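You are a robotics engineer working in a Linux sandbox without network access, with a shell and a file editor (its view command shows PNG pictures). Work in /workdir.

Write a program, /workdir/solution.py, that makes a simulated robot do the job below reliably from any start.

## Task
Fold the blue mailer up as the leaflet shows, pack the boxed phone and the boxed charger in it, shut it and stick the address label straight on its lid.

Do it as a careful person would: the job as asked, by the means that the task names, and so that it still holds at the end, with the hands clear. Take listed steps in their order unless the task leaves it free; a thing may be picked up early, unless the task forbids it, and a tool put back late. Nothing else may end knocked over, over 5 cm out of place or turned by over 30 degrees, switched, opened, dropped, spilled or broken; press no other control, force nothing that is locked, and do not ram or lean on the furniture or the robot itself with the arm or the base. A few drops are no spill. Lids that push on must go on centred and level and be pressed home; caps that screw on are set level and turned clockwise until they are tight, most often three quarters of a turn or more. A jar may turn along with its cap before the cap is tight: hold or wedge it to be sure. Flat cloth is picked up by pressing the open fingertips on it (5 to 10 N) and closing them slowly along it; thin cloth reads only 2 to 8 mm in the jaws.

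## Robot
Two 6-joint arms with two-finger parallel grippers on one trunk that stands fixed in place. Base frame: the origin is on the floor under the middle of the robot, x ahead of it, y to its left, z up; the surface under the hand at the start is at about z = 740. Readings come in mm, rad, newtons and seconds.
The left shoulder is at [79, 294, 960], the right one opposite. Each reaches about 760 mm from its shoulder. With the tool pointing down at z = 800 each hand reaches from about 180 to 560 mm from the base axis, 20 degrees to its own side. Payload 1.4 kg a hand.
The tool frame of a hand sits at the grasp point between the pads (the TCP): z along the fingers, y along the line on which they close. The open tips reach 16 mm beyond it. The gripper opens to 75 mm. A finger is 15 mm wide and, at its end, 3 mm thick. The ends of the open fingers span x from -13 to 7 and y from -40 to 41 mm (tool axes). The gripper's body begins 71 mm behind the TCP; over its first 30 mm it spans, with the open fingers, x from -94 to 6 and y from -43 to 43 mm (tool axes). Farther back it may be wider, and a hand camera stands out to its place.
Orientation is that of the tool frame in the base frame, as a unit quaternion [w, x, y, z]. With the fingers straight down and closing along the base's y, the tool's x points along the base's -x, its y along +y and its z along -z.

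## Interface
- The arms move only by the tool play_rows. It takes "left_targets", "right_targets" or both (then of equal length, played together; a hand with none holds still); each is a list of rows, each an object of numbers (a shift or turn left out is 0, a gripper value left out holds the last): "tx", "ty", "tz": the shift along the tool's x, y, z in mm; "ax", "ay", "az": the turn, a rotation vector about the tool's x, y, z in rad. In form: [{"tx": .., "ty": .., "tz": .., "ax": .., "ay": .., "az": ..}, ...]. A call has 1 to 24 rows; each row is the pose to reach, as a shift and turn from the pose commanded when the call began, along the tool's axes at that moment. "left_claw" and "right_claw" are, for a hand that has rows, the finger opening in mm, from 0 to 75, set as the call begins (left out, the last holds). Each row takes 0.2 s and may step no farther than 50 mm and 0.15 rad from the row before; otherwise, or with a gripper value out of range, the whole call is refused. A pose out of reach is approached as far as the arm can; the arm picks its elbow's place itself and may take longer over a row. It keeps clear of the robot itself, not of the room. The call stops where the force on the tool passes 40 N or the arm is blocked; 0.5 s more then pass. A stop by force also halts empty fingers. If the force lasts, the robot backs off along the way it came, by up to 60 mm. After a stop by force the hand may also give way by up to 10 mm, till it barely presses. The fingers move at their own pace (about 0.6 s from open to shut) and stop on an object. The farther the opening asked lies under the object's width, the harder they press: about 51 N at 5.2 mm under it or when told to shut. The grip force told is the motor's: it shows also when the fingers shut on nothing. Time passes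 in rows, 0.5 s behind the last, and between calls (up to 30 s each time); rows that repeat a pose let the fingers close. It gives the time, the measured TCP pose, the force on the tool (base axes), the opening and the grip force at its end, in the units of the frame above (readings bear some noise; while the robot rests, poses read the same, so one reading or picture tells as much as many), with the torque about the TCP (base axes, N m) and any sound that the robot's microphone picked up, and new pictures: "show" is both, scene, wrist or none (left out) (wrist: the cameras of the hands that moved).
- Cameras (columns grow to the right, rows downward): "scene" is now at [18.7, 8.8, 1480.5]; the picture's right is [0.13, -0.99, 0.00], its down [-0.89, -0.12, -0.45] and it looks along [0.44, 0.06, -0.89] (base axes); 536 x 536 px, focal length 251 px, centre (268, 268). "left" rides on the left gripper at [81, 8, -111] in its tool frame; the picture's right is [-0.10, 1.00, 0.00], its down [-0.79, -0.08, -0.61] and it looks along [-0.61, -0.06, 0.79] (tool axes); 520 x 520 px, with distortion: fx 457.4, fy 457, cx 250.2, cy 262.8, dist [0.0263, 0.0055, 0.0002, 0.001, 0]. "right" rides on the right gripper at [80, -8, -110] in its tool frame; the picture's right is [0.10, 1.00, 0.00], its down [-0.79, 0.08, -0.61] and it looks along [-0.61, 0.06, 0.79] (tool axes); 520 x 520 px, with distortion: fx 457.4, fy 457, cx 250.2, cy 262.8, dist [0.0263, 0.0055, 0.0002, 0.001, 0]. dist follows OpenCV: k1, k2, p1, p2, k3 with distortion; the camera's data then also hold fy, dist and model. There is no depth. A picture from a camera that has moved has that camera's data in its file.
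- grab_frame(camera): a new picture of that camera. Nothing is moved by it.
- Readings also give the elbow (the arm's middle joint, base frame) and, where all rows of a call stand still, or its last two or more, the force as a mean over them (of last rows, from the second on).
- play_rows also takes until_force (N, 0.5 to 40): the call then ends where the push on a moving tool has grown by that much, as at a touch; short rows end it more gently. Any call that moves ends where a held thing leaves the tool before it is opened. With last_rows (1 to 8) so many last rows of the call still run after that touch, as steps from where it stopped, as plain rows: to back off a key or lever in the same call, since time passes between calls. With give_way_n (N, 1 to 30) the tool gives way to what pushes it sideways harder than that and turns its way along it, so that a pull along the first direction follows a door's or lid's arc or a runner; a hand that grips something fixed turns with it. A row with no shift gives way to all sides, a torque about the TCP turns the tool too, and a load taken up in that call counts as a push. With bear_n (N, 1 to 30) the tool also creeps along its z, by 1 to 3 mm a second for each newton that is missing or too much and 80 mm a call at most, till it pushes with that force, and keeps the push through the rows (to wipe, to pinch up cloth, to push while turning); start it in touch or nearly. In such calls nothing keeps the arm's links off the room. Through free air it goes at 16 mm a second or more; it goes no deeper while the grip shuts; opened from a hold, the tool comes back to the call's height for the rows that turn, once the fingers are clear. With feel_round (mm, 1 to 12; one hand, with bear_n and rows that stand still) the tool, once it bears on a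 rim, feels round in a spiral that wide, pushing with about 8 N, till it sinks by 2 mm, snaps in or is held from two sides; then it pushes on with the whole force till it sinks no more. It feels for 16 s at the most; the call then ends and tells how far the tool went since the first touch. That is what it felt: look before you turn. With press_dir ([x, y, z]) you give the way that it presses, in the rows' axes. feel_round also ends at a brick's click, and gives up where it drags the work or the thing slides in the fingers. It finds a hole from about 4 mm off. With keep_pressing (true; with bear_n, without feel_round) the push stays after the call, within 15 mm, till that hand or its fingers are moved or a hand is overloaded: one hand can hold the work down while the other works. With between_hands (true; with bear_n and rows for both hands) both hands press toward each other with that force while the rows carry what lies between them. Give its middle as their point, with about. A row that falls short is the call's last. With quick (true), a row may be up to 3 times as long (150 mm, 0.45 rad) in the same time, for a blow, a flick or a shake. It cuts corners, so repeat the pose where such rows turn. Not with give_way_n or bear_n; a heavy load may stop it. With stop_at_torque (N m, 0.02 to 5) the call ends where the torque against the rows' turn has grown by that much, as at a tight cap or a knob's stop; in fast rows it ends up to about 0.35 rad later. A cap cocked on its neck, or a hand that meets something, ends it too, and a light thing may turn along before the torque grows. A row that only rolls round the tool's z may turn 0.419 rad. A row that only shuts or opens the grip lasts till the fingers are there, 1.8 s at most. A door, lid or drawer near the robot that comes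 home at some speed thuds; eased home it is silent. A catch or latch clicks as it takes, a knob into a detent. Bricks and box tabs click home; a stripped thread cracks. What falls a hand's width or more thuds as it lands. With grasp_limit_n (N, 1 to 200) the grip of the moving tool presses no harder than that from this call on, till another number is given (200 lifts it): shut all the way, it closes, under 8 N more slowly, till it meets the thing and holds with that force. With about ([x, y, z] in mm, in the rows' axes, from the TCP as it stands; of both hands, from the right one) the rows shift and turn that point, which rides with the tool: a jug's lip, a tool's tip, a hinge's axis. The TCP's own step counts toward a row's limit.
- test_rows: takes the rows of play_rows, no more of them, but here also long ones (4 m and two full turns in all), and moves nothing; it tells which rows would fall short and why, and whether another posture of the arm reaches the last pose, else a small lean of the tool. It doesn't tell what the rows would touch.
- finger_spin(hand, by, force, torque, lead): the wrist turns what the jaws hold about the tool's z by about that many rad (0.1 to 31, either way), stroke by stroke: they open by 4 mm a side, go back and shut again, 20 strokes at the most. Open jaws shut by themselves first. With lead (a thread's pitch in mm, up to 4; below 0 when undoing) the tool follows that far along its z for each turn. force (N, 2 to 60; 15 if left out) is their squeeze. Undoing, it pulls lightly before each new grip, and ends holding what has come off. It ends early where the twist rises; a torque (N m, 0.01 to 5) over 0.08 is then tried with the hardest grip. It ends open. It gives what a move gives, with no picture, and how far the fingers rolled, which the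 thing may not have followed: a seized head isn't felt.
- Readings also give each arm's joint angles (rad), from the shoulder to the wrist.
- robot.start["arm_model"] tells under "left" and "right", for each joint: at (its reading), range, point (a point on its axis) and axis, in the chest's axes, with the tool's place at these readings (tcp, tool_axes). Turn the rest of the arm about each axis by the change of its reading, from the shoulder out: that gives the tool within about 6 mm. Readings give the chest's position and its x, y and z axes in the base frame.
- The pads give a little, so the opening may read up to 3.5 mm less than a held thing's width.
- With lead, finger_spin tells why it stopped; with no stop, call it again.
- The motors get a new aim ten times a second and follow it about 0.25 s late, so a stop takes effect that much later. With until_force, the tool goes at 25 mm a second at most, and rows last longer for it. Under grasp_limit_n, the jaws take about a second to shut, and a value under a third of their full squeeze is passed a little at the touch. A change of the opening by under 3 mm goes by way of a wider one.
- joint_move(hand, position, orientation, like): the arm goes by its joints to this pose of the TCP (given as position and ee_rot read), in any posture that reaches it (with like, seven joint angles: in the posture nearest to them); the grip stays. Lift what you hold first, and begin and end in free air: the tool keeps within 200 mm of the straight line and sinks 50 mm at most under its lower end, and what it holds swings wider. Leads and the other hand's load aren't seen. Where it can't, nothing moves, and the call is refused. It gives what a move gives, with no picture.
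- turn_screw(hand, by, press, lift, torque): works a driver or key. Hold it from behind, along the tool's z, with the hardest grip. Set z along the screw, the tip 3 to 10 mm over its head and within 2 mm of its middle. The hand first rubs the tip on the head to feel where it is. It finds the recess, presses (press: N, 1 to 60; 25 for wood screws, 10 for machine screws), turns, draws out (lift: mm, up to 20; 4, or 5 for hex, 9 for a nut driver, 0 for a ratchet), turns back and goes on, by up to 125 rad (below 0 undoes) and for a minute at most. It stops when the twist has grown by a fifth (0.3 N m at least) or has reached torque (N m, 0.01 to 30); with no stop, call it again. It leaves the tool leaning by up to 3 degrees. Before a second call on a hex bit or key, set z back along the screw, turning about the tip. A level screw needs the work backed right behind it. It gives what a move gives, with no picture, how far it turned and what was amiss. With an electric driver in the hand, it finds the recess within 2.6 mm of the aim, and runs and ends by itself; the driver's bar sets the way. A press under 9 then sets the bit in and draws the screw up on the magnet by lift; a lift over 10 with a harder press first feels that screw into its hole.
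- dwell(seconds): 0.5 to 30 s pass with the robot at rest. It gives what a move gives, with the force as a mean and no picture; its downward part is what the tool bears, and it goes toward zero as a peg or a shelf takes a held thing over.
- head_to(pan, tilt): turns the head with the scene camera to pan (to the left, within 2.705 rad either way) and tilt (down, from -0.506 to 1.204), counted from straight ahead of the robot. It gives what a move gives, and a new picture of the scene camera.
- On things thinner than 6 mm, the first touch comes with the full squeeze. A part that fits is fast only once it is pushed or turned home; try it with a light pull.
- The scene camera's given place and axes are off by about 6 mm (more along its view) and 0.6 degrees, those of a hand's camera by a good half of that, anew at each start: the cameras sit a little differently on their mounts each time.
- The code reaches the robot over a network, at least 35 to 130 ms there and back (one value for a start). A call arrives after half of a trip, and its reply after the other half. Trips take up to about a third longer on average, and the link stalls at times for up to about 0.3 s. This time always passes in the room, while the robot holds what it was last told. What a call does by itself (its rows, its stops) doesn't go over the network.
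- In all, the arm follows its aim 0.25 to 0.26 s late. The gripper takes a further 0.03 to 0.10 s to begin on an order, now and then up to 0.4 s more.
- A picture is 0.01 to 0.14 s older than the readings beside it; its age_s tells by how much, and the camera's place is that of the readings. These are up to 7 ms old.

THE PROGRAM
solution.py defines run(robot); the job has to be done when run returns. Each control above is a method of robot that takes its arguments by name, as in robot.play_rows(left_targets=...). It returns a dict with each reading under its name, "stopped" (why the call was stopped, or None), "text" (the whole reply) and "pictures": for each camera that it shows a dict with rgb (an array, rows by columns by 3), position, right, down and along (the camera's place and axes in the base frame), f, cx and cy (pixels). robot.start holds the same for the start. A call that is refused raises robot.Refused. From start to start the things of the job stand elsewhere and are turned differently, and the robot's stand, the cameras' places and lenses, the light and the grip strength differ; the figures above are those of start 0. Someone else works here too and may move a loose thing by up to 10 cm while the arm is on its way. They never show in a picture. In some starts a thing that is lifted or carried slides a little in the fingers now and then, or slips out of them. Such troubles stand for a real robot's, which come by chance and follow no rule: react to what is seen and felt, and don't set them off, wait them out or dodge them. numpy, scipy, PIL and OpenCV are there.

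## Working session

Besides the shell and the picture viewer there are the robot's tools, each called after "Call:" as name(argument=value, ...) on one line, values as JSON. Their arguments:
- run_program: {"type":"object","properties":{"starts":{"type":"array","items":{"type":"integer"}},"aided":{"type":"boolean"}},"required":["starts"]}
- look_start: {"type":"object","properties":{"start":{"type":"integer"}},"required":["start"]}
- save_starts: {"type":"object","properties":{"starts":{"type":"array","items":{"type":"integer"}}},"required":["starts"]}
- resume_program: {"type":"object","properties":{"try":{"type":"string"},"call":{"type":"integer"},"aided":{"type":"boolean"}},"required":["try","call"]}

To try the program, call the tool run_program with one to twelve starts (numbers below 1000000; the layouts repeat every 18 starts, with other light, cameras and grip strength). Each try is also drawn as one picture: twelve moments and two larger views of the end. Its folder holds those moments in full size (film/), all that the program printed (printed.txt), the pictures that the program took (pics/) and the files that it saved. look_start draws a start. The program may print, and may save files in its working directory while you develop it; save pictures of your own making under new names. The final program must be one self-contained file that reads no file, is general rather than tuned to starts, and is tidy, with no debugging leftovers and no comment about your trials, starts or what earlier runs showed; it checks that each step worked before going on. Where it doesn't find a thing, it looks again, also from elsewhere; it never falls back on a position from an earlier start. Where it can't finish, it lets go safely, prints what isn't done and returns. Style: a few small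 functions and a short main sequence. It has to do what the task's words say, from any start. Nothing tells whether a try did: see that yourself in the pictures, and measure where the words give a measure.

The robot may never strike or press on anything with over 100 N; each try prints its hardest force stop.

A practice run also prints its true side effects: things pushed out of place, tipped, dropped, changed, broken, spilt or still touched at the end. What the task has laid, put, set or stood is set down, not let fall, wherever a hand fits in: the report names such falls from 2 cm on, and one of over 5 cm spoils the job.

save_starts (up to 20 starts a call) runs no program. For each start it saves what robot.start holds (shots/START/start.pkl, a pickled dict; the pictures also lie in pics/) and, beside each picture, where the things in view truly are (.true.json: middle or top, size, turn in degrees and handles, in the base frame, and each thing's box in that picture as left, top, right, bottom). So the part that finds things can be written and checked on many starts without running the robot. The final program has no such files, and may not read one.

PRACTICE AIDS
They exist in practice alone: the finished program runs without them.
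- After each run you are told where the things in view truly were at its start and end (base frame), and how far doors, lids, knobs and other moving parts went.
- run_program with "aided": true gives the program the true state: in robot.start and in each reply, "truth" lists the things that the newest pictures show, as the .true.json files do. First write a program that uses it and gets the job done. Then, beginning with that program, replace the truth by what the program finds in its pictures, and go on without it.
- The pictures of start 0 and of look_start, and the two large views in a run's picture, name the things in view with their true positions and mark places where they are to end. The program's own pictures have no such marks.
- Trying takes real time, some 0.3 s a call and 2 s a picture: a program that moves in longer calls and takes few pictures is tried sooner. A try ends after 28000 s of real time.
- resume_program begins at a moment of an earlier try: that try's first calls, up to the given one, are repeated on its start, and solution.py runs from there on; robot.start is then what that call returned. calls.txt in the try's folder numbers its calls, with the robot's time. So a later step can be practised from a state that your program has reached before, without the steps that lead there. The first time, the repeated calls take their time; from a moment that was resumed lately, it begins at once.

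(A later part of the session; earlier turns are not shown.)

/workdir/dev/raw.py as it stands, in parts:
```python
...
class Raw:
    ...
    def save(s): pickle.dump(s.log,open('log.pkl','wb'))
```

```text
truly, parts that move: blue mailer right inner wall turns from 90 (shut) to 0 (open) degrees: -0 at the start, -0.1 to 0.4 on the way, -0.1 at the end; blue mailer right wall top turns from 90 (shut) to 0 (open) degrees: -0 at the start, -0.4 to 0.1 on the way, -0.3 at the end; blue mailer left front ear turns from 90 (shut) to 0 (open) degrees: -0 at the start, -21.6 to 172 on the way, 89.4 at the end; blue mailer right outer wall turns from 90 (shut) to 0 (open) degrees: -0 at the start, -0.8 to 1.1 on the way, 0.2 at the end; blue mailer right front ear turns from 90 (shut) to 0 (open) degrees: -0 at the start, -21.6 to 172 on the way, 82.3 at the end; blue mailer front wall turns from 90 (shut) to 0 (open) degrees: 0 at the start, 0 to 147.1 on the way, 83.1 at the end; blue mailer right back ear turns from 90 (shut) to 0 (open) degrees: 0 at the start, -27.5 to 172 on the way, 88.6 at the end; blue mailer left outer wall turns from 90 (shut) to 0 (open) degrees: -0 at the start, -0 to 91.8 on the way, 89.5 at the end
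Not done: fold the left wall, fold the right wall, pack the phone, pack the charger, fold the left wing, fold the right wing, fold the tuck flap, shut the lid, press the lid home, stick the label on (it does not work).

start 221: the program ran to its end; ended at 1605 s after 867 calls; force stops 0; side effects: none; picture: runs/110_start221/film.png
truly, at the start (base frame, mm): blue mailer middle [419.0, 102.0, 741.0], turned -121.0 degrees; boxed phone middle [368.0, -188.0, 749.0], turned 177.0 degrees; blue mailer inside top [423.0, 100.0, 743.0], turned -121.0 degrees; boxed charger middle [546.0, -204.0, 750.0], turned 47.0 degrees; blue mailer left front ear middle [407.0, 240.0, 741.0], turned to -0.0 degrees (shut 90.0, open 0.0); blue mailer front wall middle [348.0, 144.0, 741.0], turned to 0.0 degrees (shut 90.0, open 0.0); blue mailer right inner wall middle [320.0, -65.0, 741.0], turned to -0.0 degrees (shut 90.0, open 0.0); blue mailer left outer wall middle [483.0, 210.0, 741.0], turned to -0.0 degrees (shut 90.0, open 0.0); blue mailer right wall top middle [338.0, -35.0, 741.0], turned to -0.0 degrees (shut 90.0, open 0.0); blue mailer left wall top middle [501.0, 239.0, 741.0], turned to -0.0 degrees (shut 90.0, open 0.0); blue mailer right outer wall middle [355.0, -5.0, 741.0], turned to -0.0 degrees (shut 90.0, open 0.0); blue mailer right front ear middle [292.0, 47.0, 741.0], turned to -0.0 degrees (shut 90.0, open 0.0); blue mailer left inner wall middle [518.0, 269.0, 741.0], turned to -0.0 degrees (shut 90.0, open 0.0); blue mailer left back ear middle [547.0, 157.0, 741.0], turned to 0.0 degrees (shut 90.0, open 0.0); blue mailer right back ear middle [432.0, -36.0, 741.0], turned to 0.0 degrees (shut 90.0, open 0.0); blue mailer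 back wall middle [491.0, 60.0, 741.0], turned to -0.0 degrees (shut 90.0, open 0.0)
truly, at the end (base frame, mm): blue mailer middle [366.0, 124.0, 741.0], turned -100.0 degrees; address label middle [367.0, 106.0, 804.0], turned -100.0 degrees; blue mailer left wall top middle [380.0, 213.0, 805.0], turned to 86.8 degrees (shut 90.0, open 0.0); blue mailer left front ear middle [348.0, 218.0, 774.0], turned to 89.6 degrees (shut 90.0, open 0.0); blue mailer left lid wing middle [380.0, 204.0, 779.0], turned to 91.8 degrees (shut 90.0, open 0.0); blue mailer left outer wall middle [381.0, 217.0, 773.0], turned to 89.6 degrees (shut 90.0, open 0.0); blue mailer left inner wall middle [380.0, 209.0, 774.0], turned to 92.5 degrees (shut 90.0, open 0.0); blue mailer lid middle [366.0, 124.0, 802.0], turned to 91.4 degrees (shut 90.0, open 0.0); blue mailer front wall middle [311.0, 133.0, 772.0], turned to 83.1 degrees (shut 90.0, open 0.0); blue mailer tuck flap middle [317.0, 132.0, 772.0], turned to 88.0 degrees (shut 90.0, open 0.0); blue mailer back wall middle [416.0, 116.0, 773.0], turned to 91.2 degrees (shut 90.0, open 0.0); blue mailer right wall top middle [351.0, 35.0, 805.0], turned to 84.4 degrees (shut 90.0, open 0.0); blue mailer right front ear middle [318.0, 41.0, 774.0], turned to 89.4 degrees (shut 90.0, open 0.0); blue mailer right inner wall middle [351.0, 39.0, 775.0], turned to 94.9 degrees (shut 90.0, open 0.0); blue mailer right outer wall middle [350.0, 32.0, 773.0], turned to 89.6 degrees (shut 90.0, open 0.0); label feeder middle [417.0, 542.0, 777.0], turned -94.0 degrees
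truly, parts that move: blue mailer left front ear turns from 90 (shut) to 0 (open) degrees: -0 at the start, -24 to 172 on the way, 89.6 at the end; blue mailer front wall turns from 90 (shut) to 0 (open) degrees: 0 at the start, 0 to 148.1 on the way, 83.1 at the end; blue mailer right inner wall turns from 90 (shut) to 0 (open) degrees: -0 at the start, -0.7 to 109.4 on the way, 94.9 at the end; blue mailer left outer wall turns from 90 (shut) to 0 (open) degrees: -0 at the start, -0 to 91.9 on the way, 89.6 at the end; blue mailer right wall top turns from 90 (shut) to 0 (open) degrees: -0 at the start, -0.4 to 90.1 on the way, 84.4 at the end; blue mailer left wall top turns from 90 (shut) to 0 (open) degrees: -0 at the start, -1.6 to 90 on the way, 86.8 at the end; blue mailer right outer wall turns from 90 (shut) to 0 (open) degrees: -0 at the start, -0.7 to 91.9 on the way, 89.6 at the end; blue mailer right front ear turns from 90 (shut) to 0 (open) degrees: -0 at the start, -24 to 172 on the way, 89.4 at the end
```

View /workdir/runs/110_start220/film.png

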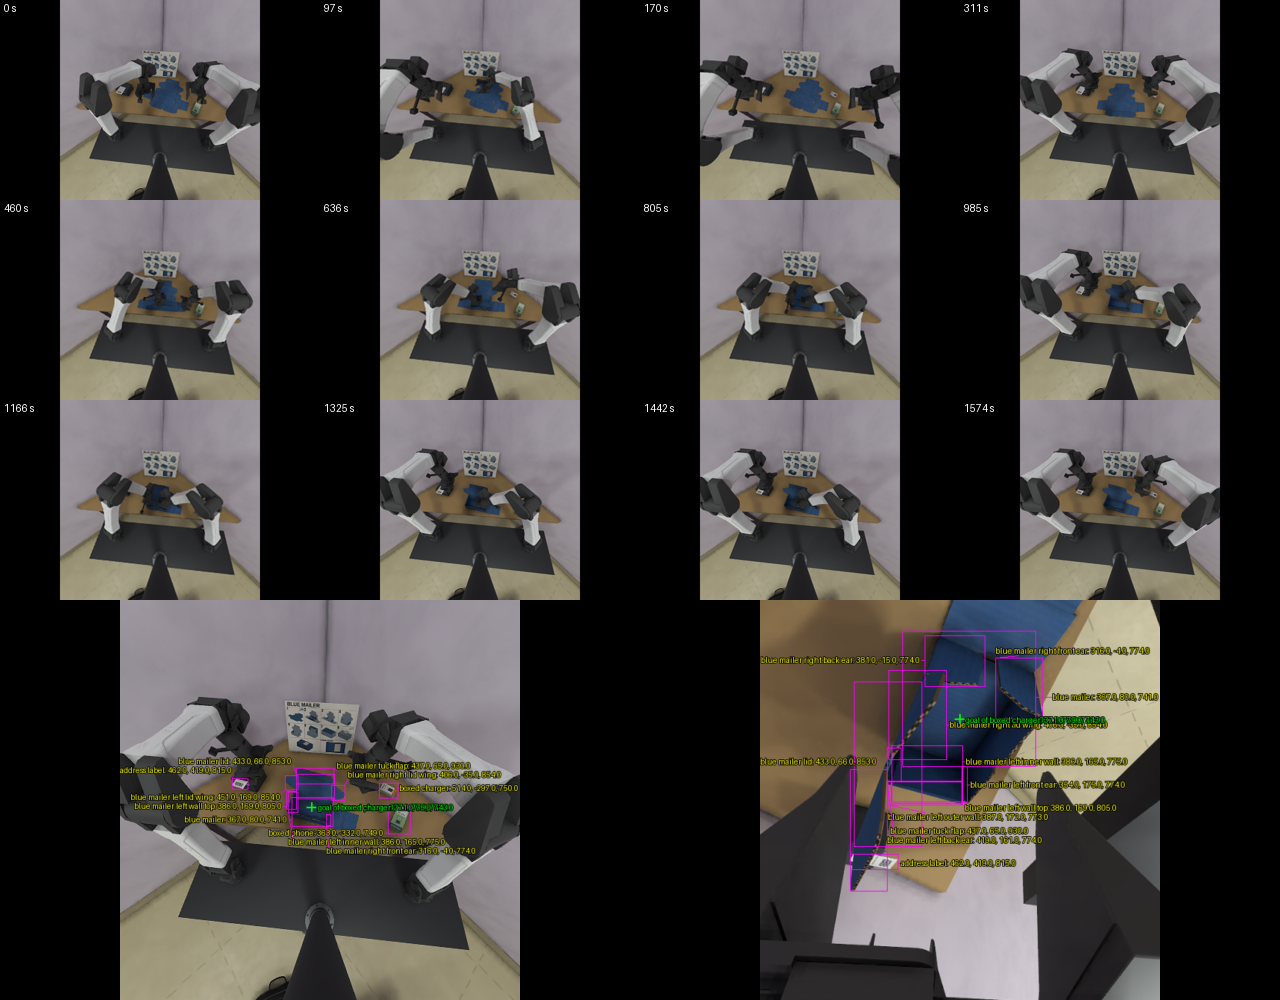

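```bash
cd /workdir; ls runs/110_start220; cat runs/110_start220/printed.txt; wc runs/110_start220/calls.txt; sed -n 1,5p runs/110_start220/calls.txt | cut -c1-250; grep -n -i "click\|heard\|stop" runs/110_start220/calls.txt | cut -c1-200 | head -20; ls runs/110_start220/pics | grep png | tr '\n' ' '; cat src/p6_main.py
```

```text
calls.txt
film
film.png
pics
printed.txt
solution.py
Not done: fold the left wall, fold the right wall, pack the phone, pack the charger, fold the left wing, fold the right wing, fold the tuck flap, shut the lid, press the lid home, stick the label on (it does not work).
  848  3392 18955 runs/110_start220/calls.txt
1 1.2 s joint_move
2 2.9 s joint_move
3 4.1 s joint_move
4 5.7 s joint_move
5 5.8 s grab_frame
000_left.png 000_right.png 000_scene.png 006_scene.png 011_left.png 013_left.png 016_left.png 019_left.png 021_left.png 024_left.png 027_left.png 029_left.png 032_left.png 035_left.png 039_right.png 042_right.png 044_right.png 047_right.png 050_right.png 054_right.png 057_right.png 059_right.png 062_right.png 064_right.png 069_scene.png 075_scene.png 076_left.png 077_right.png 078_scene.png 079_left.png 080_right.png 086_scene.png 101_scene.png 102_left.png 103_right.png 109_scene.png 123_scene.png 124_left.png 125_right.png 131_scene.png 136_scene.png 137_left.png 139_scene.png 140_right.png 153_scene.png 154_left.png 155_right.png 159_scene.png 160_left.png 172_scene.png 173_left.png 174_right.png 178_scene.png 179_left.png 194_scene.png 195_left.png 196_right.png 200_scene.png 201_left.png 213_scene.png 214_left.png 215_right.png 218_scene.png 219_right.png 235_scene.png 236_right.png 242_scene.png 243_left.png 261_scene.png 262_left.png 285_scene.png 286_left.png 291_scene.png 292_right.png 315_scene.png 316_left.png 321_scene.png 322_left.png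 349_scene.png 350_right.png 375_scene.png 376_right.png 382_scene.png 383_right.png 409_scene.png 410_left.png 486_scene.png 487_left.png 495_scene.png 496_right.png 554_scene.png 555_left.png 562_scene.png 563_right.png 625_scene.png 626_left.png 633_scene.png 634_right.png 691_scene.png 692_left.png 700_scene.png 701_right.png 756_scene.png 757_left.png 764_scene.png 765_right.png 820_scene.png 821_left.png 828_scene.png 829_right.png 886_scene.png 887_left.png 

# ---------------------------------------------------------------- the job

def find_all(cell, view):
    """Find the flat blank, the room round it, the goods and the label; returns what is missing."""
    pose = match_mailer(view, {}, on_table(400, 60), 300, range(-60, 61, 4))[0]
    pose, score = match_mailer(view, {}, pose, 20, range(-4, 5))
    if score < .5:
        return ['mailer']
    cell.mailer.pose = pose
    find_room(cell, view)
    return find_loose(cell, view)


def working_place(cell):
    """Where the blank lies within reach of both hands, and clear of the feeder, the leaflet and the room's wall.

    It lies square to the robot, unless that leaves a hand no room between the robot and the flat front wall.
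    """
    wall = cell.corner[0] - cell.corner[1] - 550
    left = min(65, apply(cell.feeder, [[-21, -60, 0], [103, -60, 0]])[:, 1].min() - (150 if 1 in cell.seated else 295))
    x = max(cell.front + 95, min(cell.leaflet - (279 if cell.angles['back'] < 25 else 230), np.clip(wall + left + 10, 357, 377)))
    cramped = x < 338 and cell.angles['front'] < 16 and cell.angles['back'] < 25
    return on_table(x - 3 * cramped, min(left, max(x - wall, np.clip(cell.mailer.pose[1, 3], 25, 40))), 17 * cramped)


def hand_views(cell):
    """Show both hands' cameras the flat blank from many sides."""
    views = []
    for hand in SIDE:
        for T in calibration_poses(cell, hand):
            with suppress(Trouble):
                travel(cell, hand, T, 75)
                views.append(View(cell, hand))
        park(cell, hand)
    return views


def learn_arms(cell):
    """Learn from the flat blank how far the arms' readings and the cameras' places are off."""
    seek(cell, find_all)
    before, cell.place = cell.mailer.pose, working_place(cell)
    views = hand_views(cell)
    scene = seek(cell, find_all)
    if gap(before, cell.mailer.pose) @ [1, 100] > 10:
        raise Trouble('the mailer has moved')
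    calibrate(cell, [scene, *views])
    scene.camera = scene.placed(cell.scene_error)
    find_room(cell, scene)
    for thing in (*cell.goods, cell.label):
        thing.sure = False
    find_loose(cell, scene)


def line_up(cell):
    """Slide the mailer to the working place unless it lies near enough, or a half-folded side leaves nothing to take it by."""
    cell.place = working_place(cell)
    for _ in range(3 * all(side in cell.seated or sum(cell.angles[name, side] for name in SIDE_PARTS) < 10 for side in (1, -1))):
        off = *(cell.mailer.pose - cell.place)[:2, 3], heading(cell.mailer.pose) - heading(cell.place)
        if (np.abs(off) < [np.clip(cell.place[0, 3] - 310, 8, 14), 22, 6.5]).all():
            return
        release(cell)
        make_room(cell)
        slide_mailer(cell, cell.place)
        look(cell)


def back_off(cell, hand):
    """Open a hand's fingers a little, and draw them back from the work."""
    arm, idle = cell.arms[hand], np.zeros(6)
    arm.load = arm.load[:0]
    cell.play([{hand: arm.aim}] * 3, **{hand + '_claw': min(arm.width + 10, 75.)})
    cell.regain(arm)
    away = max(arm.pose @ frame(p=-60 * Z), shift(arm.pose, z=60), key=lambda T: min(margin(hand, T), 0))
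    cell.move({hand: [(arm.pose, idle), (away, idle)]}, step=15)


def let_go(cell):
    """Take both hands off the work, the one that holds it last."""
    if cell.held:
        holder = Hand(cell, cell.held[0])
        holder.go((holder.pose, -15 * Z))
    for hand, arm in cell.arms.items():
        if arm.pose[2, 3] < TABLE + 240 and not (cell.held and hand == cell.held[0]):
            back_off(cell, hand)
    release(cell)


def withdraw(cell):
    """Fold both arms up, as far as that goes."""
    for hand in sorted(SIDE, key=lambda hand: -cell.arms[hand].pose[2, 3]):
        with suppress(Trouble):
            park(cell, hand)
    cell.held = None


def recover(cell, doubt):
    """Let go and take stock after trouble, even if that gives more of it."""
    for _ in range(3):
        with suppress(Trouble):
            let_go(cell)
            return look(cell, doubt)
        withdraw(cell)
    raise Trouble('the hands cannot get clear, or a thing is lost')


def prepare(cell):
    for _ in range(3):
        with suppress(Trouble):
            learn_arms(cell)
            return look(cell)
        withdraw(cell)
    raise Trouble('not all things could be found')


def step(cell, action, expected, done, tries=7):
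    """Repeat an action until it is seen to have worked; expected holds the angles that it should leave."""
    for attempt in range(tries):
        if not done():
            try:
                if attempt:
                    release(cell)
                line_up(cell)
                action()
                cell.angles.update(expected)
                look(cell, expected)
            except Trouble:
                recover(cell, expected)
    if not done():
        raise Trouble('it does not work')


def job(cell):
    """The steps of the job: what each is, its action, the angles that it should leave, and how to tell that it is done."""
    def stands(name, least):
        return lambda: cell.angles[name] >= least

    yield 'start the front wall', partial(pry_front, cell), {'front': 20}, stands('front', 16)
    yield 'raise the back wall', partial(raise_back, cell), {'back': 39, 'front': 10}, stands('back', 25)
    yield 'fold the back wall', partial(fold_back, cell), {'back': 80}, stands('back', 74)
    yield 'lift the front wall', partial(pry_front, cell), {'front': 22, 'back': 78}, stands('front', 18)
    yield 'fold the front wall', partial(fold_front, cell), {'front': 78, 'back': 70}, stands('front', 74)
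    for wall, s in (('front', 1), ('front', -1), ('back', -1), ('back', 1)):
        ear = wall + ' ear', s
        yield f'fold the {HAND[s]} {wall} ear', partial(fold_ear, cell, wall, s), {wall: 80, ear: 85}, stands(ear, 72)
    for s in (1, -1):
        yield (f'fold the {HAND[s]} wall', partial(fold_side, cell, s), {('outer', s): 89.6, 'front': 88, 'back': 88},
               partial(cell.seated.__contains__, s))
    for good in cell.goods:
        yield f'pack the {good.name}', partial(pack, cell, good), {}, partial(getattr, good, 'placed')
    for s in (1, -1):
        yield f'fold the {HAND[s]} wing', partial(fold_wing, cell, s), {('wing', s): 90, 'back': 89}, stands(('wing', s), 82)
    yield 'fold the tuck flap', partial(fold_tuck, cell), {'tuck': 48, 'back': 85}, stands('tuck', 38)
    yield 'shut the lid', partial(shut_lid, cell), {'lid': 91, 'tuck': 88, 'back': 90, ('wing', 1): 89, ('wing', -1): 89}, stands('lid', 84)
    yield 'press the lid home', partial(square_lid, cell), {'lid': 91, 'back': 90}, stands('back', 87.5)
    yield 'stick the label on', partial(stick_label, cell), {'lid': 91}, lambda: cell.label.placed


def run(robot):
    cell = Cell(robot)
    steps = list(job(cell))
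    try:
        prepare(cell)
        while steps:
            step(cell, *steps[0][1:])
            steps.pop(0)
    except (Trouble, robot.Refused) as trouble:
        print(f"Not done: {', '.join(what for what, *_ in steps)} ({trouble}).")
        with suppress(Trouble, robot.Refused):
            let_go(cell)
```

```bash
cd /workdir; cat > /tmp/m.py <<'E'
from PIL import Image, ImageDraw
import sys
d='runs/110_start220/pics/'
n=['410_left','487_left','496_right','555_left','563_right','626_left','634_right','692_left','701_right','757_left','829_right','887_left']
W=400
im=Image.new('RGB',(W*4,W*3))
for i,k in enumerate(n):
    a=Image.open(d+k+'.png').convert('RGB').resize((W,W)).point(lambda v:min(255,int(255*(v/255)**.65)))
    ImageDraw.Draw(a).text((4,4),k,fill=(255,255,0)); im.paste(a,(i%4*W,i//4*W))
im.save('v/m220.png')
E
python3 /tmp/m.py; grep -n "heard" src/*.py; awk '$1>=380' runs/110_start220/calls.txt | awk '{printf "%s:%s:%s ", $1,$2,substr($4,1,5)} NR>190{exit}'
```

```text
src/p1_arm.py:293:        self.robot, self.heard = robot, ''
src/p1_arm.py:306:            self.heard += reply['text']
src/p4_fold.py:378:    cell.heard = ''
src/p4_fold.py:385:        if 'click' not in cell.heard:
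src/p4_fold.py:394:    return 'click' in cell.heard
380:742.1:play_ 381:743.3:play_ 382:744.7:play_ 383:745.7:play_ 384:749.1:play_ 385:750.1:play_ 386:750.9:play_ 387:753.2:play_ 388:756.2:play_ 389:757.8:play_ 390:759.0:play_ 391:760.0:play_ 392:760.7:play_ 393:763.1:play_ 394:766.2:play_ 395:767.0:play_ 396:767.7:play_ 397:769.2:play_ 398:770.1:play_ 399:771.9:play_ 400:772.9:play_ 401:773.7:play_ 402:775.0:play_ 403:780.6:play_ 404:781.9:play_ 405:783.1:play_ 406:784.0:play_ 407:786.4:play_ 408:787.4:play_ 409:788.4:play_ 410:789.3:play_ 411:790.1:play_ 412:790.9:play_ 413:791.7:play_ 414:792.4:play_ 415:793.9:play_ 416:795.6:play_ 417:796.8:play_ 418:798.4:play_ 419:799.8:play_ 420:801.4:play_ 421:802.5:play_ 422:804.7:play_ 423:805.7:play_ 424:807.7:play_ 425:808.9:play_ 426:811.0:play_ 427:812.9:play_ 428:813.9:play_ 429:815.1:play_ 430:817.3:play_ 431:818.9:play_ 432:820.0:play_ 433:821.8:play_ 434:823.8:play_ 435:824.6:play_ 436:826.8:play_ 437:828.2:play_ 438:829.8:play_ 439:831.8:play_ 440:832.5:play_ 441:834.8:play_ 442:836.1:play_ 443:837.1:play_ 444:838.3:play_ 445:839.0:joint 446:841.0:play_ 447:846.2:play_ 448:846.2:grab_ 449:846.3:grab_ 450:850.9:play_ 451:851.6:joint 452:853.1:play_ 453:858.5:play_ 454:859.2:play_ 455:865.2:play_ 456:866.5:play_ 457:866.6:grab_ 458:866.7:grab_ 459:869.0:play_ 460:869.8:play_ 461:871.6:play_ 462:877.8:play_ 463:879.1:play_ 464:880.7:play_ 465:882.1:play_ 466:887.6:play_ 467:889.7:play_ 468:890.9:play_ 469:892.3:play_ 470:894.5:play_ 471:895.8:play_ 472:898.8:play_ 473:900.8:play_ 474:902.0:play_ 475:903.4:play_ 476:904.4:play_ 477:905.4:play_ 478:906.4:play_ 479:907.9:play_ 480:909.2:play_ 481:910.6:play_ 482:912.4:play_ 483:914.0:play_ 484:915.1:play_ 485:916.8:play_ 486:918.1:play_ 487:919.7:play_ 488:920.9:play_ 489:923.2:play_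 490:924.2:play_ 491:926.2:play_ 492:927.4:play_ 493:929.0:play_ 494:931.1:play_ 495:932.1:play_ 496:934.3:play_ 497:936.2:play_ 498:937.8:play_ 499:939.2:play_ 500:941.8:play_ 501:943.1:play_ 502:945.3:play_ 503:946.7:play_ 504:948.3:play_ 505:950.2:play_ 506:951.0:play_ 507:953.2:play_ 508:954.6:play_ 509:955.6:play_ 510:956.8:play_ 511:957.5:joint 512:960.9:play_ 513:964.7:play_ 514:964.7:grab_ 515:964.8:grab_ 516:969.6:play_ 517:970.4:joint 518:971.9:play_ 519:977.2:play_ 520:983.2:play_ 521:984.5:play_ 522:984.6:grab_ 523:984.7:grab_ 524:987.0:play_ 525:987.8:play_ 526:989.6:play_ 527:991.5:play_ 528:992.2:play_ 529:993.0:play_ 530:994.8:play_ 531:1000.8:play_ 532:1002.1:play_ 533:1003.5:play_ 534:1004.9:play_ 535:1010.4:play_ 536:1012.5:play_ 537:1013.7:play_ 538:1015.1:play_ 539:1017.1:play_ 540:1018.2:play_ 541:1021.2:play_ 542:1023.2:play_ 543:1024.4:play_ 544:1025.8:play_ 545:1027.3:play_ 546:1028.7:play_ 547:1029.7:play_ 548:1030.7:play_ 549:1032.1:play_ 550:1033.4:play_ 551:1035.2:play_ 552:1036.8:play_ 553:1038.0:play_ 554:1039.6:play_ 555:1040.9:play_ 556:1042.5:play_ 557:1043.7:play_ 558:1045.9:play_ 559:1046.8:play_ 560:1048.8:play_ 561:1050.0:play_ 562:1051.6:play_ 563:1053.6:play_ 564:1054.8:play_ 565:1056.9:play_ 566:1058.9:play_ 567:1059.6:play_ 568:1060.8:play_ 569:1062.5:play_ 570:1064.7:play_ 
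```

View /workdir/v/m220.png

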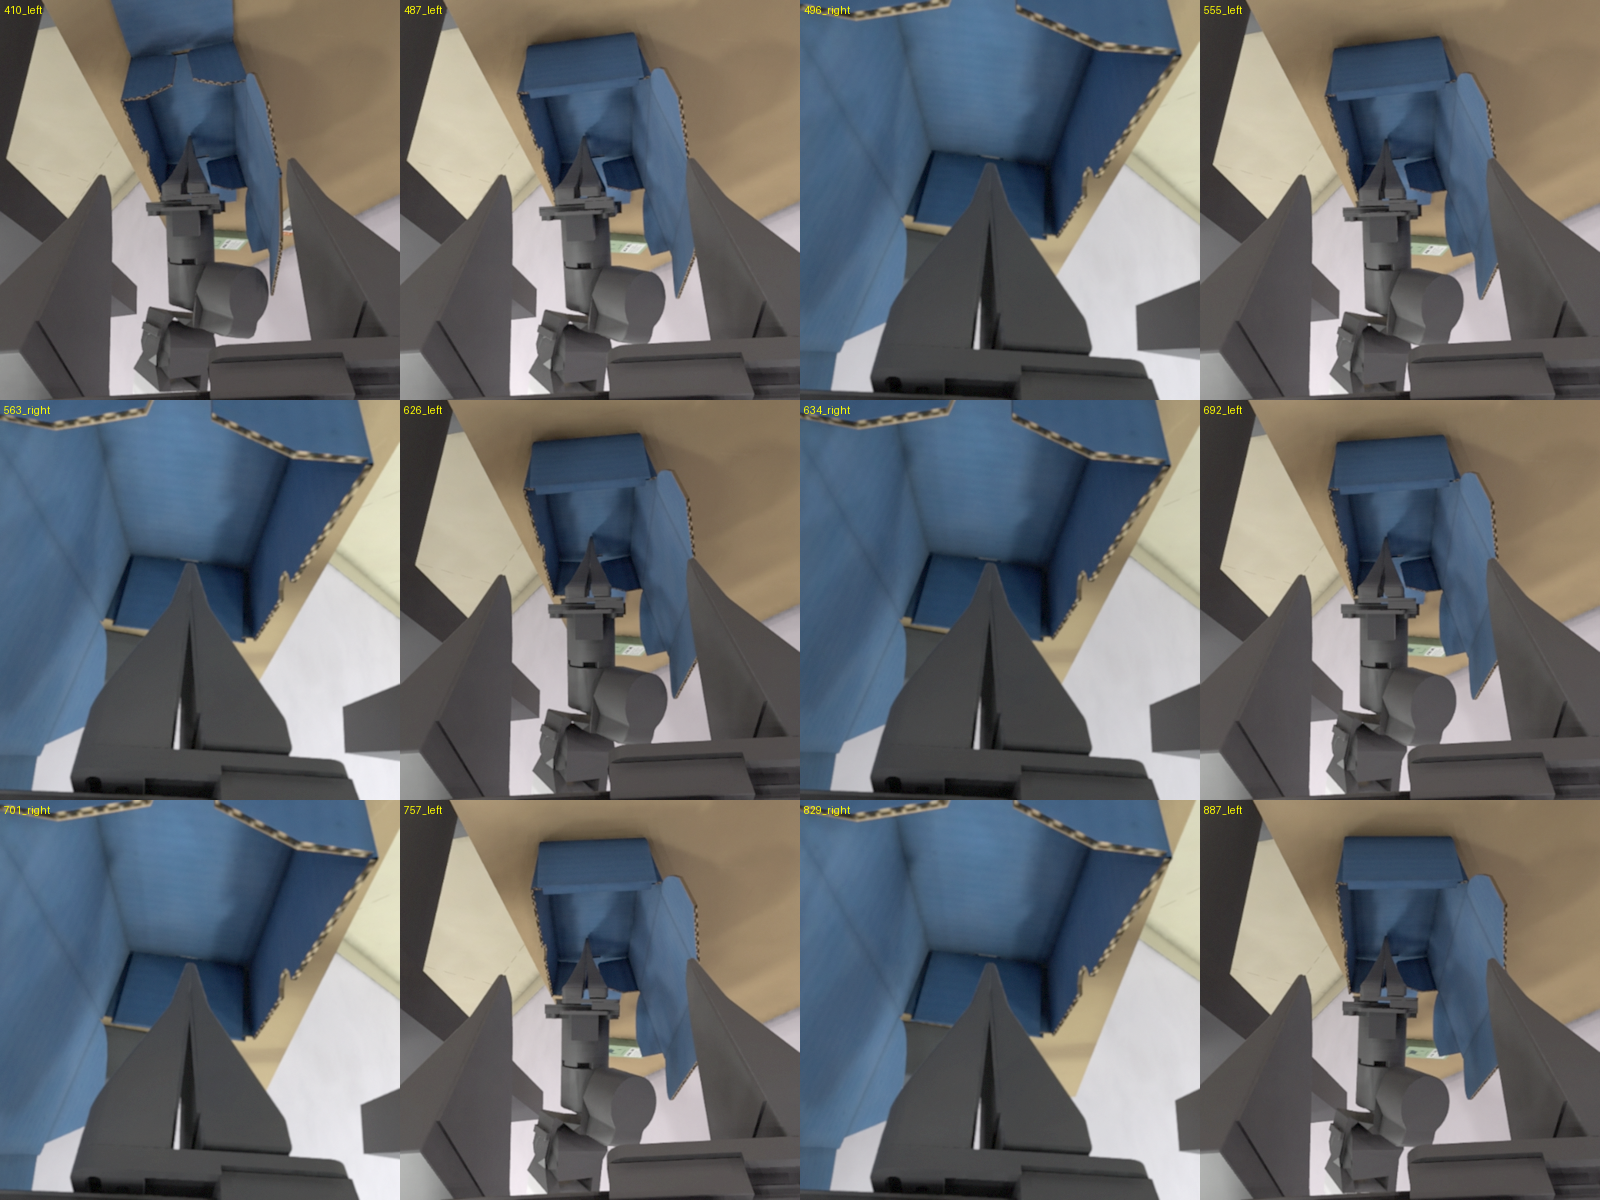

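```bash
cd /workdir; grep -n "^def \|^class " src/p3_see.py; sed -n '/^def track/,/^def [a-su-z]/p' src/p3_see.py; sed -n '/^def look/,$p' src/p3_see.py; grep -n "SEATED\|seated" src/*.py; sed -n 285,345p src/p1_arm.py
```

```text
5:def camera_frame(picture):
10:def project(picture, points):
19:def sample(image, pixels):
23:def hues(rgb):
29:def table_tint(picture):
37:def outline_points():
54:def panel_frames(angles):
58:def carried(frames, points):
62:def visible_edges(frames, angles, eye):
82:class View:
169:class Edges:
181:def improve(misses, x, spread, weight, scale):
196:def panel_solids(angles):
200:def match_mailer(view, angles, guess, reach, turns):
204:def match_thing(view, thing, guess, reach, turns, grain):
212:def find_thing(view, thing, guess, reach, turned):
219:def find_closely(cell, thing, hand):
228:def find_room(cell, view):
240:def packed_pose(box, good, yaw=90):
245:def places(cell, thing):
254:def find_loose(cell, view):
267:def seek(cell, find):
284:def seek_closely(cell, thing):
296:def guesses(cell, name):
307:def track(cell, views, doubt=()):
347:def stand_by(cell, hand):
358:def look(cell, doubt=()):
374:def has_moved(cell, hand):
384:def approach(hand, T, jaws):
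393:def calibration_poses(cell, hand, count=10):
411:def settle_view(view, T, reaches):
421:def calibrate(cell, views):
def track(cell, views, doubt=()):
    """The mailer's pose and angles that fit the views best; the angles in doubt are sought over their whole range."""
    def refine(start, angles, reaches):
        def state(x):
            pose = start @ frame(turn(Z, x[2]), [*x[:2], 0])
            cameras = [inv(view.camera @ twist(nudge)) @ pose for view, nudge in zip(views, x[len(own):].reshape(-1, 6))]
            return pose, {name: angle + change for (name, angle), change in zip(angles.items(), x[3:])}, cameras

        def misses(x):
            _, now, cameras = state(x)
            frames = panel_frames(now)
            return np.concatenate([found.misses(T @ frames) for found, T in zip(edges, cameras)])

        own = [10, 10, 3] + [.01 if name in fixed else 10 if name in doubt else 3 if angle else .01 for name, angle in angles.items()]
        spread = np.r_[own, np.tile(CAMERA_SPREAD, len(views))]
        x = 0 * spread
        for reach in reaches:
            _, now, cameras = state(x)
            edges = [view.edges(T, now, view.reach(reach)) for view, T in zip(views, cameras)]
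            x = improve(misses, x, spread, .3, reach / 2)
        return state(x)

    def likeness(cameras, angles):
        return sum(view.edges(T, angles, view.reach(2)).support + view.cover(T, angles) for view, T in zip(views, cameras))

    def fit(start):
        pose, angles, cameras = refine(start, cell.angles, (4, 3))
        for name in angles:
            hidden = name[0] == 'wing' and angles['lid'] > 20
            if name in doubt and not hidden and name not in fixed + ['tuck'] * ('lid' in doubt):
                angles.update(max(guesses(cell, name), key=lambda guess: likeness(cameras, {**angles, **guess})))
        pose, angles, cameras = refine(pose, angles, (3, 2, 2))
        return likeness(cameras, angles) - 15 * (gap(pose, cell.mailer.pose)[0] > 8), pose, angles

    fixed = [(name, side) for name in SEATED for side in cell.seated]
    starts = [cell.mailer.pose, match_mailer(views[0], cell.angles, cell.mailer.pose, 120, range(-40, 41, 4))[0]]
    _, pose, angles = max(map(fit, starts[:1 + (gap(*starts) @ [1, 100] > 8)]), key=lambda option: option[0])
    return pose, {name: round(angle, 1) for name, angle in angles.items()}


def stand_by(cell, hand):
def look(cell, doubt=()):
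    """Find the mailer and its angles anew, with the head's camera and those of the free hands, and whatever else has been handled."""
    free = [hand for hand in SIDE if not cell.held or hand != cell.held[0]]
    for hand in sorted(free, key=lambda hand: cell.arms[hand].goal[2, 3]):
        stand_by(cell, hand)
    cell.mailer.pose, cell.angles = track(cell, [View(cell, name) for name in ['scene', *free]], doubt)
    unsure = [thing for thing in (*cell.goods, cell.label) if not thing.sure]
    if unsure and not cell.held:
        for hand in SIDE:
            park(cell, hand)
        with suppress(Trouble):
            seek(cell, find_loose)
        for thing in unsure:
            seek_closely(cell, thing)


def has_moved(cell, hand):
    """Whether somebody has moved the mailer while a hand was on its way; each alarm makes the next one harder to raise."""
    pose = track(cell, [View(cell, 'scene'), View(cell, hand)])[0]
    moved = gap(pose, cell.mailer.pose) @ [1, 100] > 10 + cell.leeway
    cell.leeway = cell.leeway + 6 if moved else max(cell.leeway - 2, 0)
    if moved:
        cell.mailer.pose = pose
    return moved


def approach(hand, T, jaws):
    """Go to a pose near the mailer, and make sure that it is still there."""
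    hand.travel(T, jaws)
    if not hand.cell.held and has_moved(hand.cell, hand.name):
        raise Trouble('the mailer has moved')


# ---------------------------------------------------------------- calibration

def calibration_poses(cell, hand, count=10):
    """Poses of a hand over the working place, as unlike as can be, from which its camera sees much of the flat blank."""
    start, s, chance = cell.robot.start, SIDE[hand], np.random.default_rng(0)
    mount, space = inv(read_tool(start, hand)) @ camera_frame(start['pictures'][hand]), Space(cell, hand, 75)
    outline, good = apply(cell.mailer.pose, EDGE_POINT[EDGE_CREASE == 0][::2]), []
    for yaw, to_x, to_y, x, y, z in chance.uniform([-100, -30, -15, -100, -100, 70], [100, 20, 45, 100, 200, 190], (700, 6)):
        T = at(apply(cell.place, [x, y * s, z]), tilt(yaw * s, to_x, to_y * s))
        u, v = project(start['pictures'][hand], apply(inv(T @ mount), outline)).T
        shown = ((np.abs(u - 260) < np.where(v < 190, 240, 90)) & (v > 20) & (v < 390)).sum()
        if shown > 50 and margin(hand, T) > .15 and space.room(ik(hand, T)).min() > 20:
            good.append((shown, T))
    poses = [T for _, T in sorted(good, key=lambda option: -option[0])[:max(40, len(good) // 2)]]
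    joints, chosen = np.array([ik(hand, T) for T in poses]) * [2, 2, 2, 1.5, 1.5, 1], [0]
    while len(chosen) < count:
        chosen.append(cdist(joints, joints[chosen]).min(1).argmax())
    return sorted((poses[k] for k in chosen), key=lambda T: ik(hand, T)[5])


def settle_view(view, T, reaches):
    """Move one view's camera until the flat blank's outline fits; returns the edges and their median miss."""
    flat, x = dict.fromkeys(PANELS, 0), np.zeros(6)
    frames = panel_frames(flat)
    for reach in reaches:
        edges = view.edges(twist(x) @ T, flat, reach)
        x = improve(lambda x: edges.misses(twist(x) @ T @ frames), x, 20 * CAMERA_SPREAD, .2, max(1, reach / 4))
    return edges, np.median(np.abs(np.r_[edges.misses(twist(x) @ T @ frames), 9]))


def calibrate(cell, views):
    """Fit the arms' errors, the head camera's and the blank's pose to views of the flat blank."""
    def state(x):
        errors = dict(zip(('left', 'right', 'scene', 'blank'), np.split(x, np.cumsum([len(ERROR_SPREAD)] * 2 + [6]))))
        errors.update({hand: errors[hand] + ERROR_MEAN for hand in SIDE})
        return errors, start @ frame(turn(Z, x[-1]), [*x[-3:-1], 0])

    def misses(x):
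        errors, pose = state(x)
        return np.concatenate([found.misses(inv(found.view.placed(errors[found.view.name])) @ pose @ frames) for found in edges])

    start, frames = cell.mailer.pose, panel_frames({})
    spread = np.r_[ERROR_SPREAD, ERROR_SPREAD, 4, 4, 6, .008, .008, .008, 10, 10, 2] + 1e-9
    x = 0 * spread
    fits = [settle_view(view, inv(view.camera) @ match_mailer(view, {}, start, 60, range(-9, 10, 3))[0],
                        (3, 2, 2) if view.name == 'scene' else (20, 12, 8, 5, 3)) for view in views]
    for scales in ((30, 6, 2), (1.5, 1)):
        edges = [found for found, miss in fits if miss < .6 and len(found.pixels) > 30]
        weight = np.concatenate([np.full(len(found.pixels), (30 if found.view.name == 'scene' else 8) / len(found.pixels)) for found in edges])
        for scale in scales:
            x = improve(misses, x, spread, weight, scale)
        errors, pose = state(x)
        fits = [settle_view(view, inv(view.placed(errors[view.name])) @ pose, (2, 2) if view.name == 'scene' else (6, 3, 3)) for view in views]
    cell.mailer.pose, cell.scene_error = pose, errors['scene']
    for hand, arm in cell.arms.items():
        arm.error = errors[hand]
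        arm.goal = true_tool(hand, arm.goal_q, arm.way, arm.error)
src/p2_world.py:33:SEATED = {'outer': 89.6, 'top': 88, 'inner': 91, 'front ear': 89.4, 'back ear': 89.4}     # the angles of a finished side
src/p2_world.py:64:        self.scene_error, self.held, self.seated, self.leeway = np.zeros(6), None, set(), 0
src/p3_see.py:251:    return [(packed_pose(box, thing), 40, 30)] * (len(cell.seated) == 2) + [(on_table((near + far) / 2, y - 330), (far - near) / 2, 90)]
src/p3_see.py:261:                thing.pose, thing.sure, thing.placed = pose, True, len(cell.seated) == 2 and (np.abs(offset[:2]) < [45, 80]).all()
src/p3_see.py:304:    return [{name: angle} for angle in (range(82, 93, 3) if cell.seated and name in ENDS else range(-15, 125, 5))]
src/p3_see.py:341:    fixed = [(name, side) for name in SEATED for side in cell.seated]
src/p4_fold.py:52:    shifts, options = (0, 15, -15) if cell.seated else (0, 30, -30), []
src/p4_fold.py:54:        eases, poses = zip(*(side_touch(cell, side, [x, 98, 22] if side in cell.seated else [x, y, 0], target) for side in (1, -1)))
src/p4_fold.py:352:        right_wall(cell, wall, side, 73 if cell.seated else 90)
src/p4_fold.py:366:        cell.seated.add(side)
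src/p4_fold.py:367:        cell.angles.update({(name, side): angle for name, angle in SEATED.items()})
src/p6_main.py:22:    left = min(65, apply(cell.feeder, [[-21, -60, 0], [103, -60, 0]])[:, 1].min() - (150 if 1 in cell.seated else 295))
src/p6_main.py:59:    for _ in range(3 * all(side in cell.seated or sum(cell.angles[name, side] for name in SIDE_PARTS) < 10 for side in (1, -1))):
src/p6_main.py:149:               partial(cell.seated.__contains__, s))
def as_row(start, T):
    return dict(zip(('tx', 'ty', 'tz', 'ax', 'ay', 'az'), untwist(inv(start) @ T).tolist()))


class Rig:
    """Both arms on the robot."""

    def __init__(self, robot):
        self.robot, self.heard = robot, ''
        self.arms = {hand: Arm(hand, robot.start) for hand in SIDE}

    def play(self, rows, patient=True, **options):
        """Command rows of poses, for one hand or both, in as many calls as the robot needs.

        The rows go on after one jolt, after card has slipped from the fingers, and after a row that falls a little short.
        """
        steps = in_steps({hand: arm.aim for hand, arm in self.arms.items()}, rows)
        for k in range(1, len(steps), 24):
            now = steps[k:k + 24]
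            targets = {hand + '_targets': [as_row(steps[k - 1][hand], step[hand]) for step in now] for hand in rows[0]}
            reply = self.robot.play_rows(**targets, **options)
            self.heard += reply['text']
            stop = reply['stopped'] or ''
            reset, short = 'now the measured' in reply['text'], 'out of reach' in reply['text'] and not stop
            nearly = short and not reset and re.search(r'\(row (\d+):[^)]* short by [0-8]\.\d* mm and 0\.0', reply['text'])
            last = int(nearly[1]) if nearly else len(now)
            for hand, arm in self.arms.items():
                arm.read(reply)
                lost = reset or short and hand in rows[0]
                arm.aim, arm.sure = read_tool(reply, hand) if lost and not nearly else now[last - 1][hand], arm.sure and not lost
            jolt, slip = 'force' in stop and patient, 'left the tool' in stop and not any(len(arm.load) for arm in self.arms.values())
            if nearly:
                return self.play([{hand: step[hand] for hand in rows[0]} for step in steps[k + last:]], patient, **options)
            if reset and (jolt or slip):
                row = min(len(now), int(re.findall(r'row (\d+)|$', stop)[0] or 1))
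                return self.play(steps[k - 1 + row:], patient and not jolt, **options)
            if short or stop:
                for hand in SIDE if reset else rows[0]:
                    self.arms[hand].rest(self.arms[hand].aim, sure=False)
                raise Trouble(stop or 'an arm could not reach')

    def move(self, paths, step=10, jaws=None, hold=0, settle=False, grip=200):
        """Take one hand, or both in step, through lists of (true tool frame, wrench), by at most step mm a row."""
        arms, rows = [self.arms[hand] for hand in paths], []
        for arm in arms:
            for T, _ in paths[arm.hand]:
                arm.check_reach(T, .15)
        for ends in zip(*paths.values()):
            legs = [(arm, arm.goal, arm.wrench, *end) for arm, end in zip(arms, ends)]
            count = max(max(1, *gap(A, B) / [step, min(.13, step / 100)], np.linalg.norm((g - f)[:3]) / 7) for _, A, f, B, g in legs)
            rows += [{arm.hand: arm.command(blend(A, B, t), f + (g - f) * t) for arm, A, f, B, g in legs} for t in fractions(count)]
        options = {} if jaws is None else {'grasp_limit_n': float(grip), **{hand + '_claw': float(jaws) for hand in paths}}
        self.play(rows + rows[-1:] * hold, **options)
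        if settle:
            for arm in arms:
                self.regain(arm)
            self.play([{arm.hand: arm.mend() for arm in arms}])

    def swing(self, hand, T):
        """Go to T by the robot's own joint move, after which the commanded pose is known exactly."""
        arm = self.arms[hand]
```

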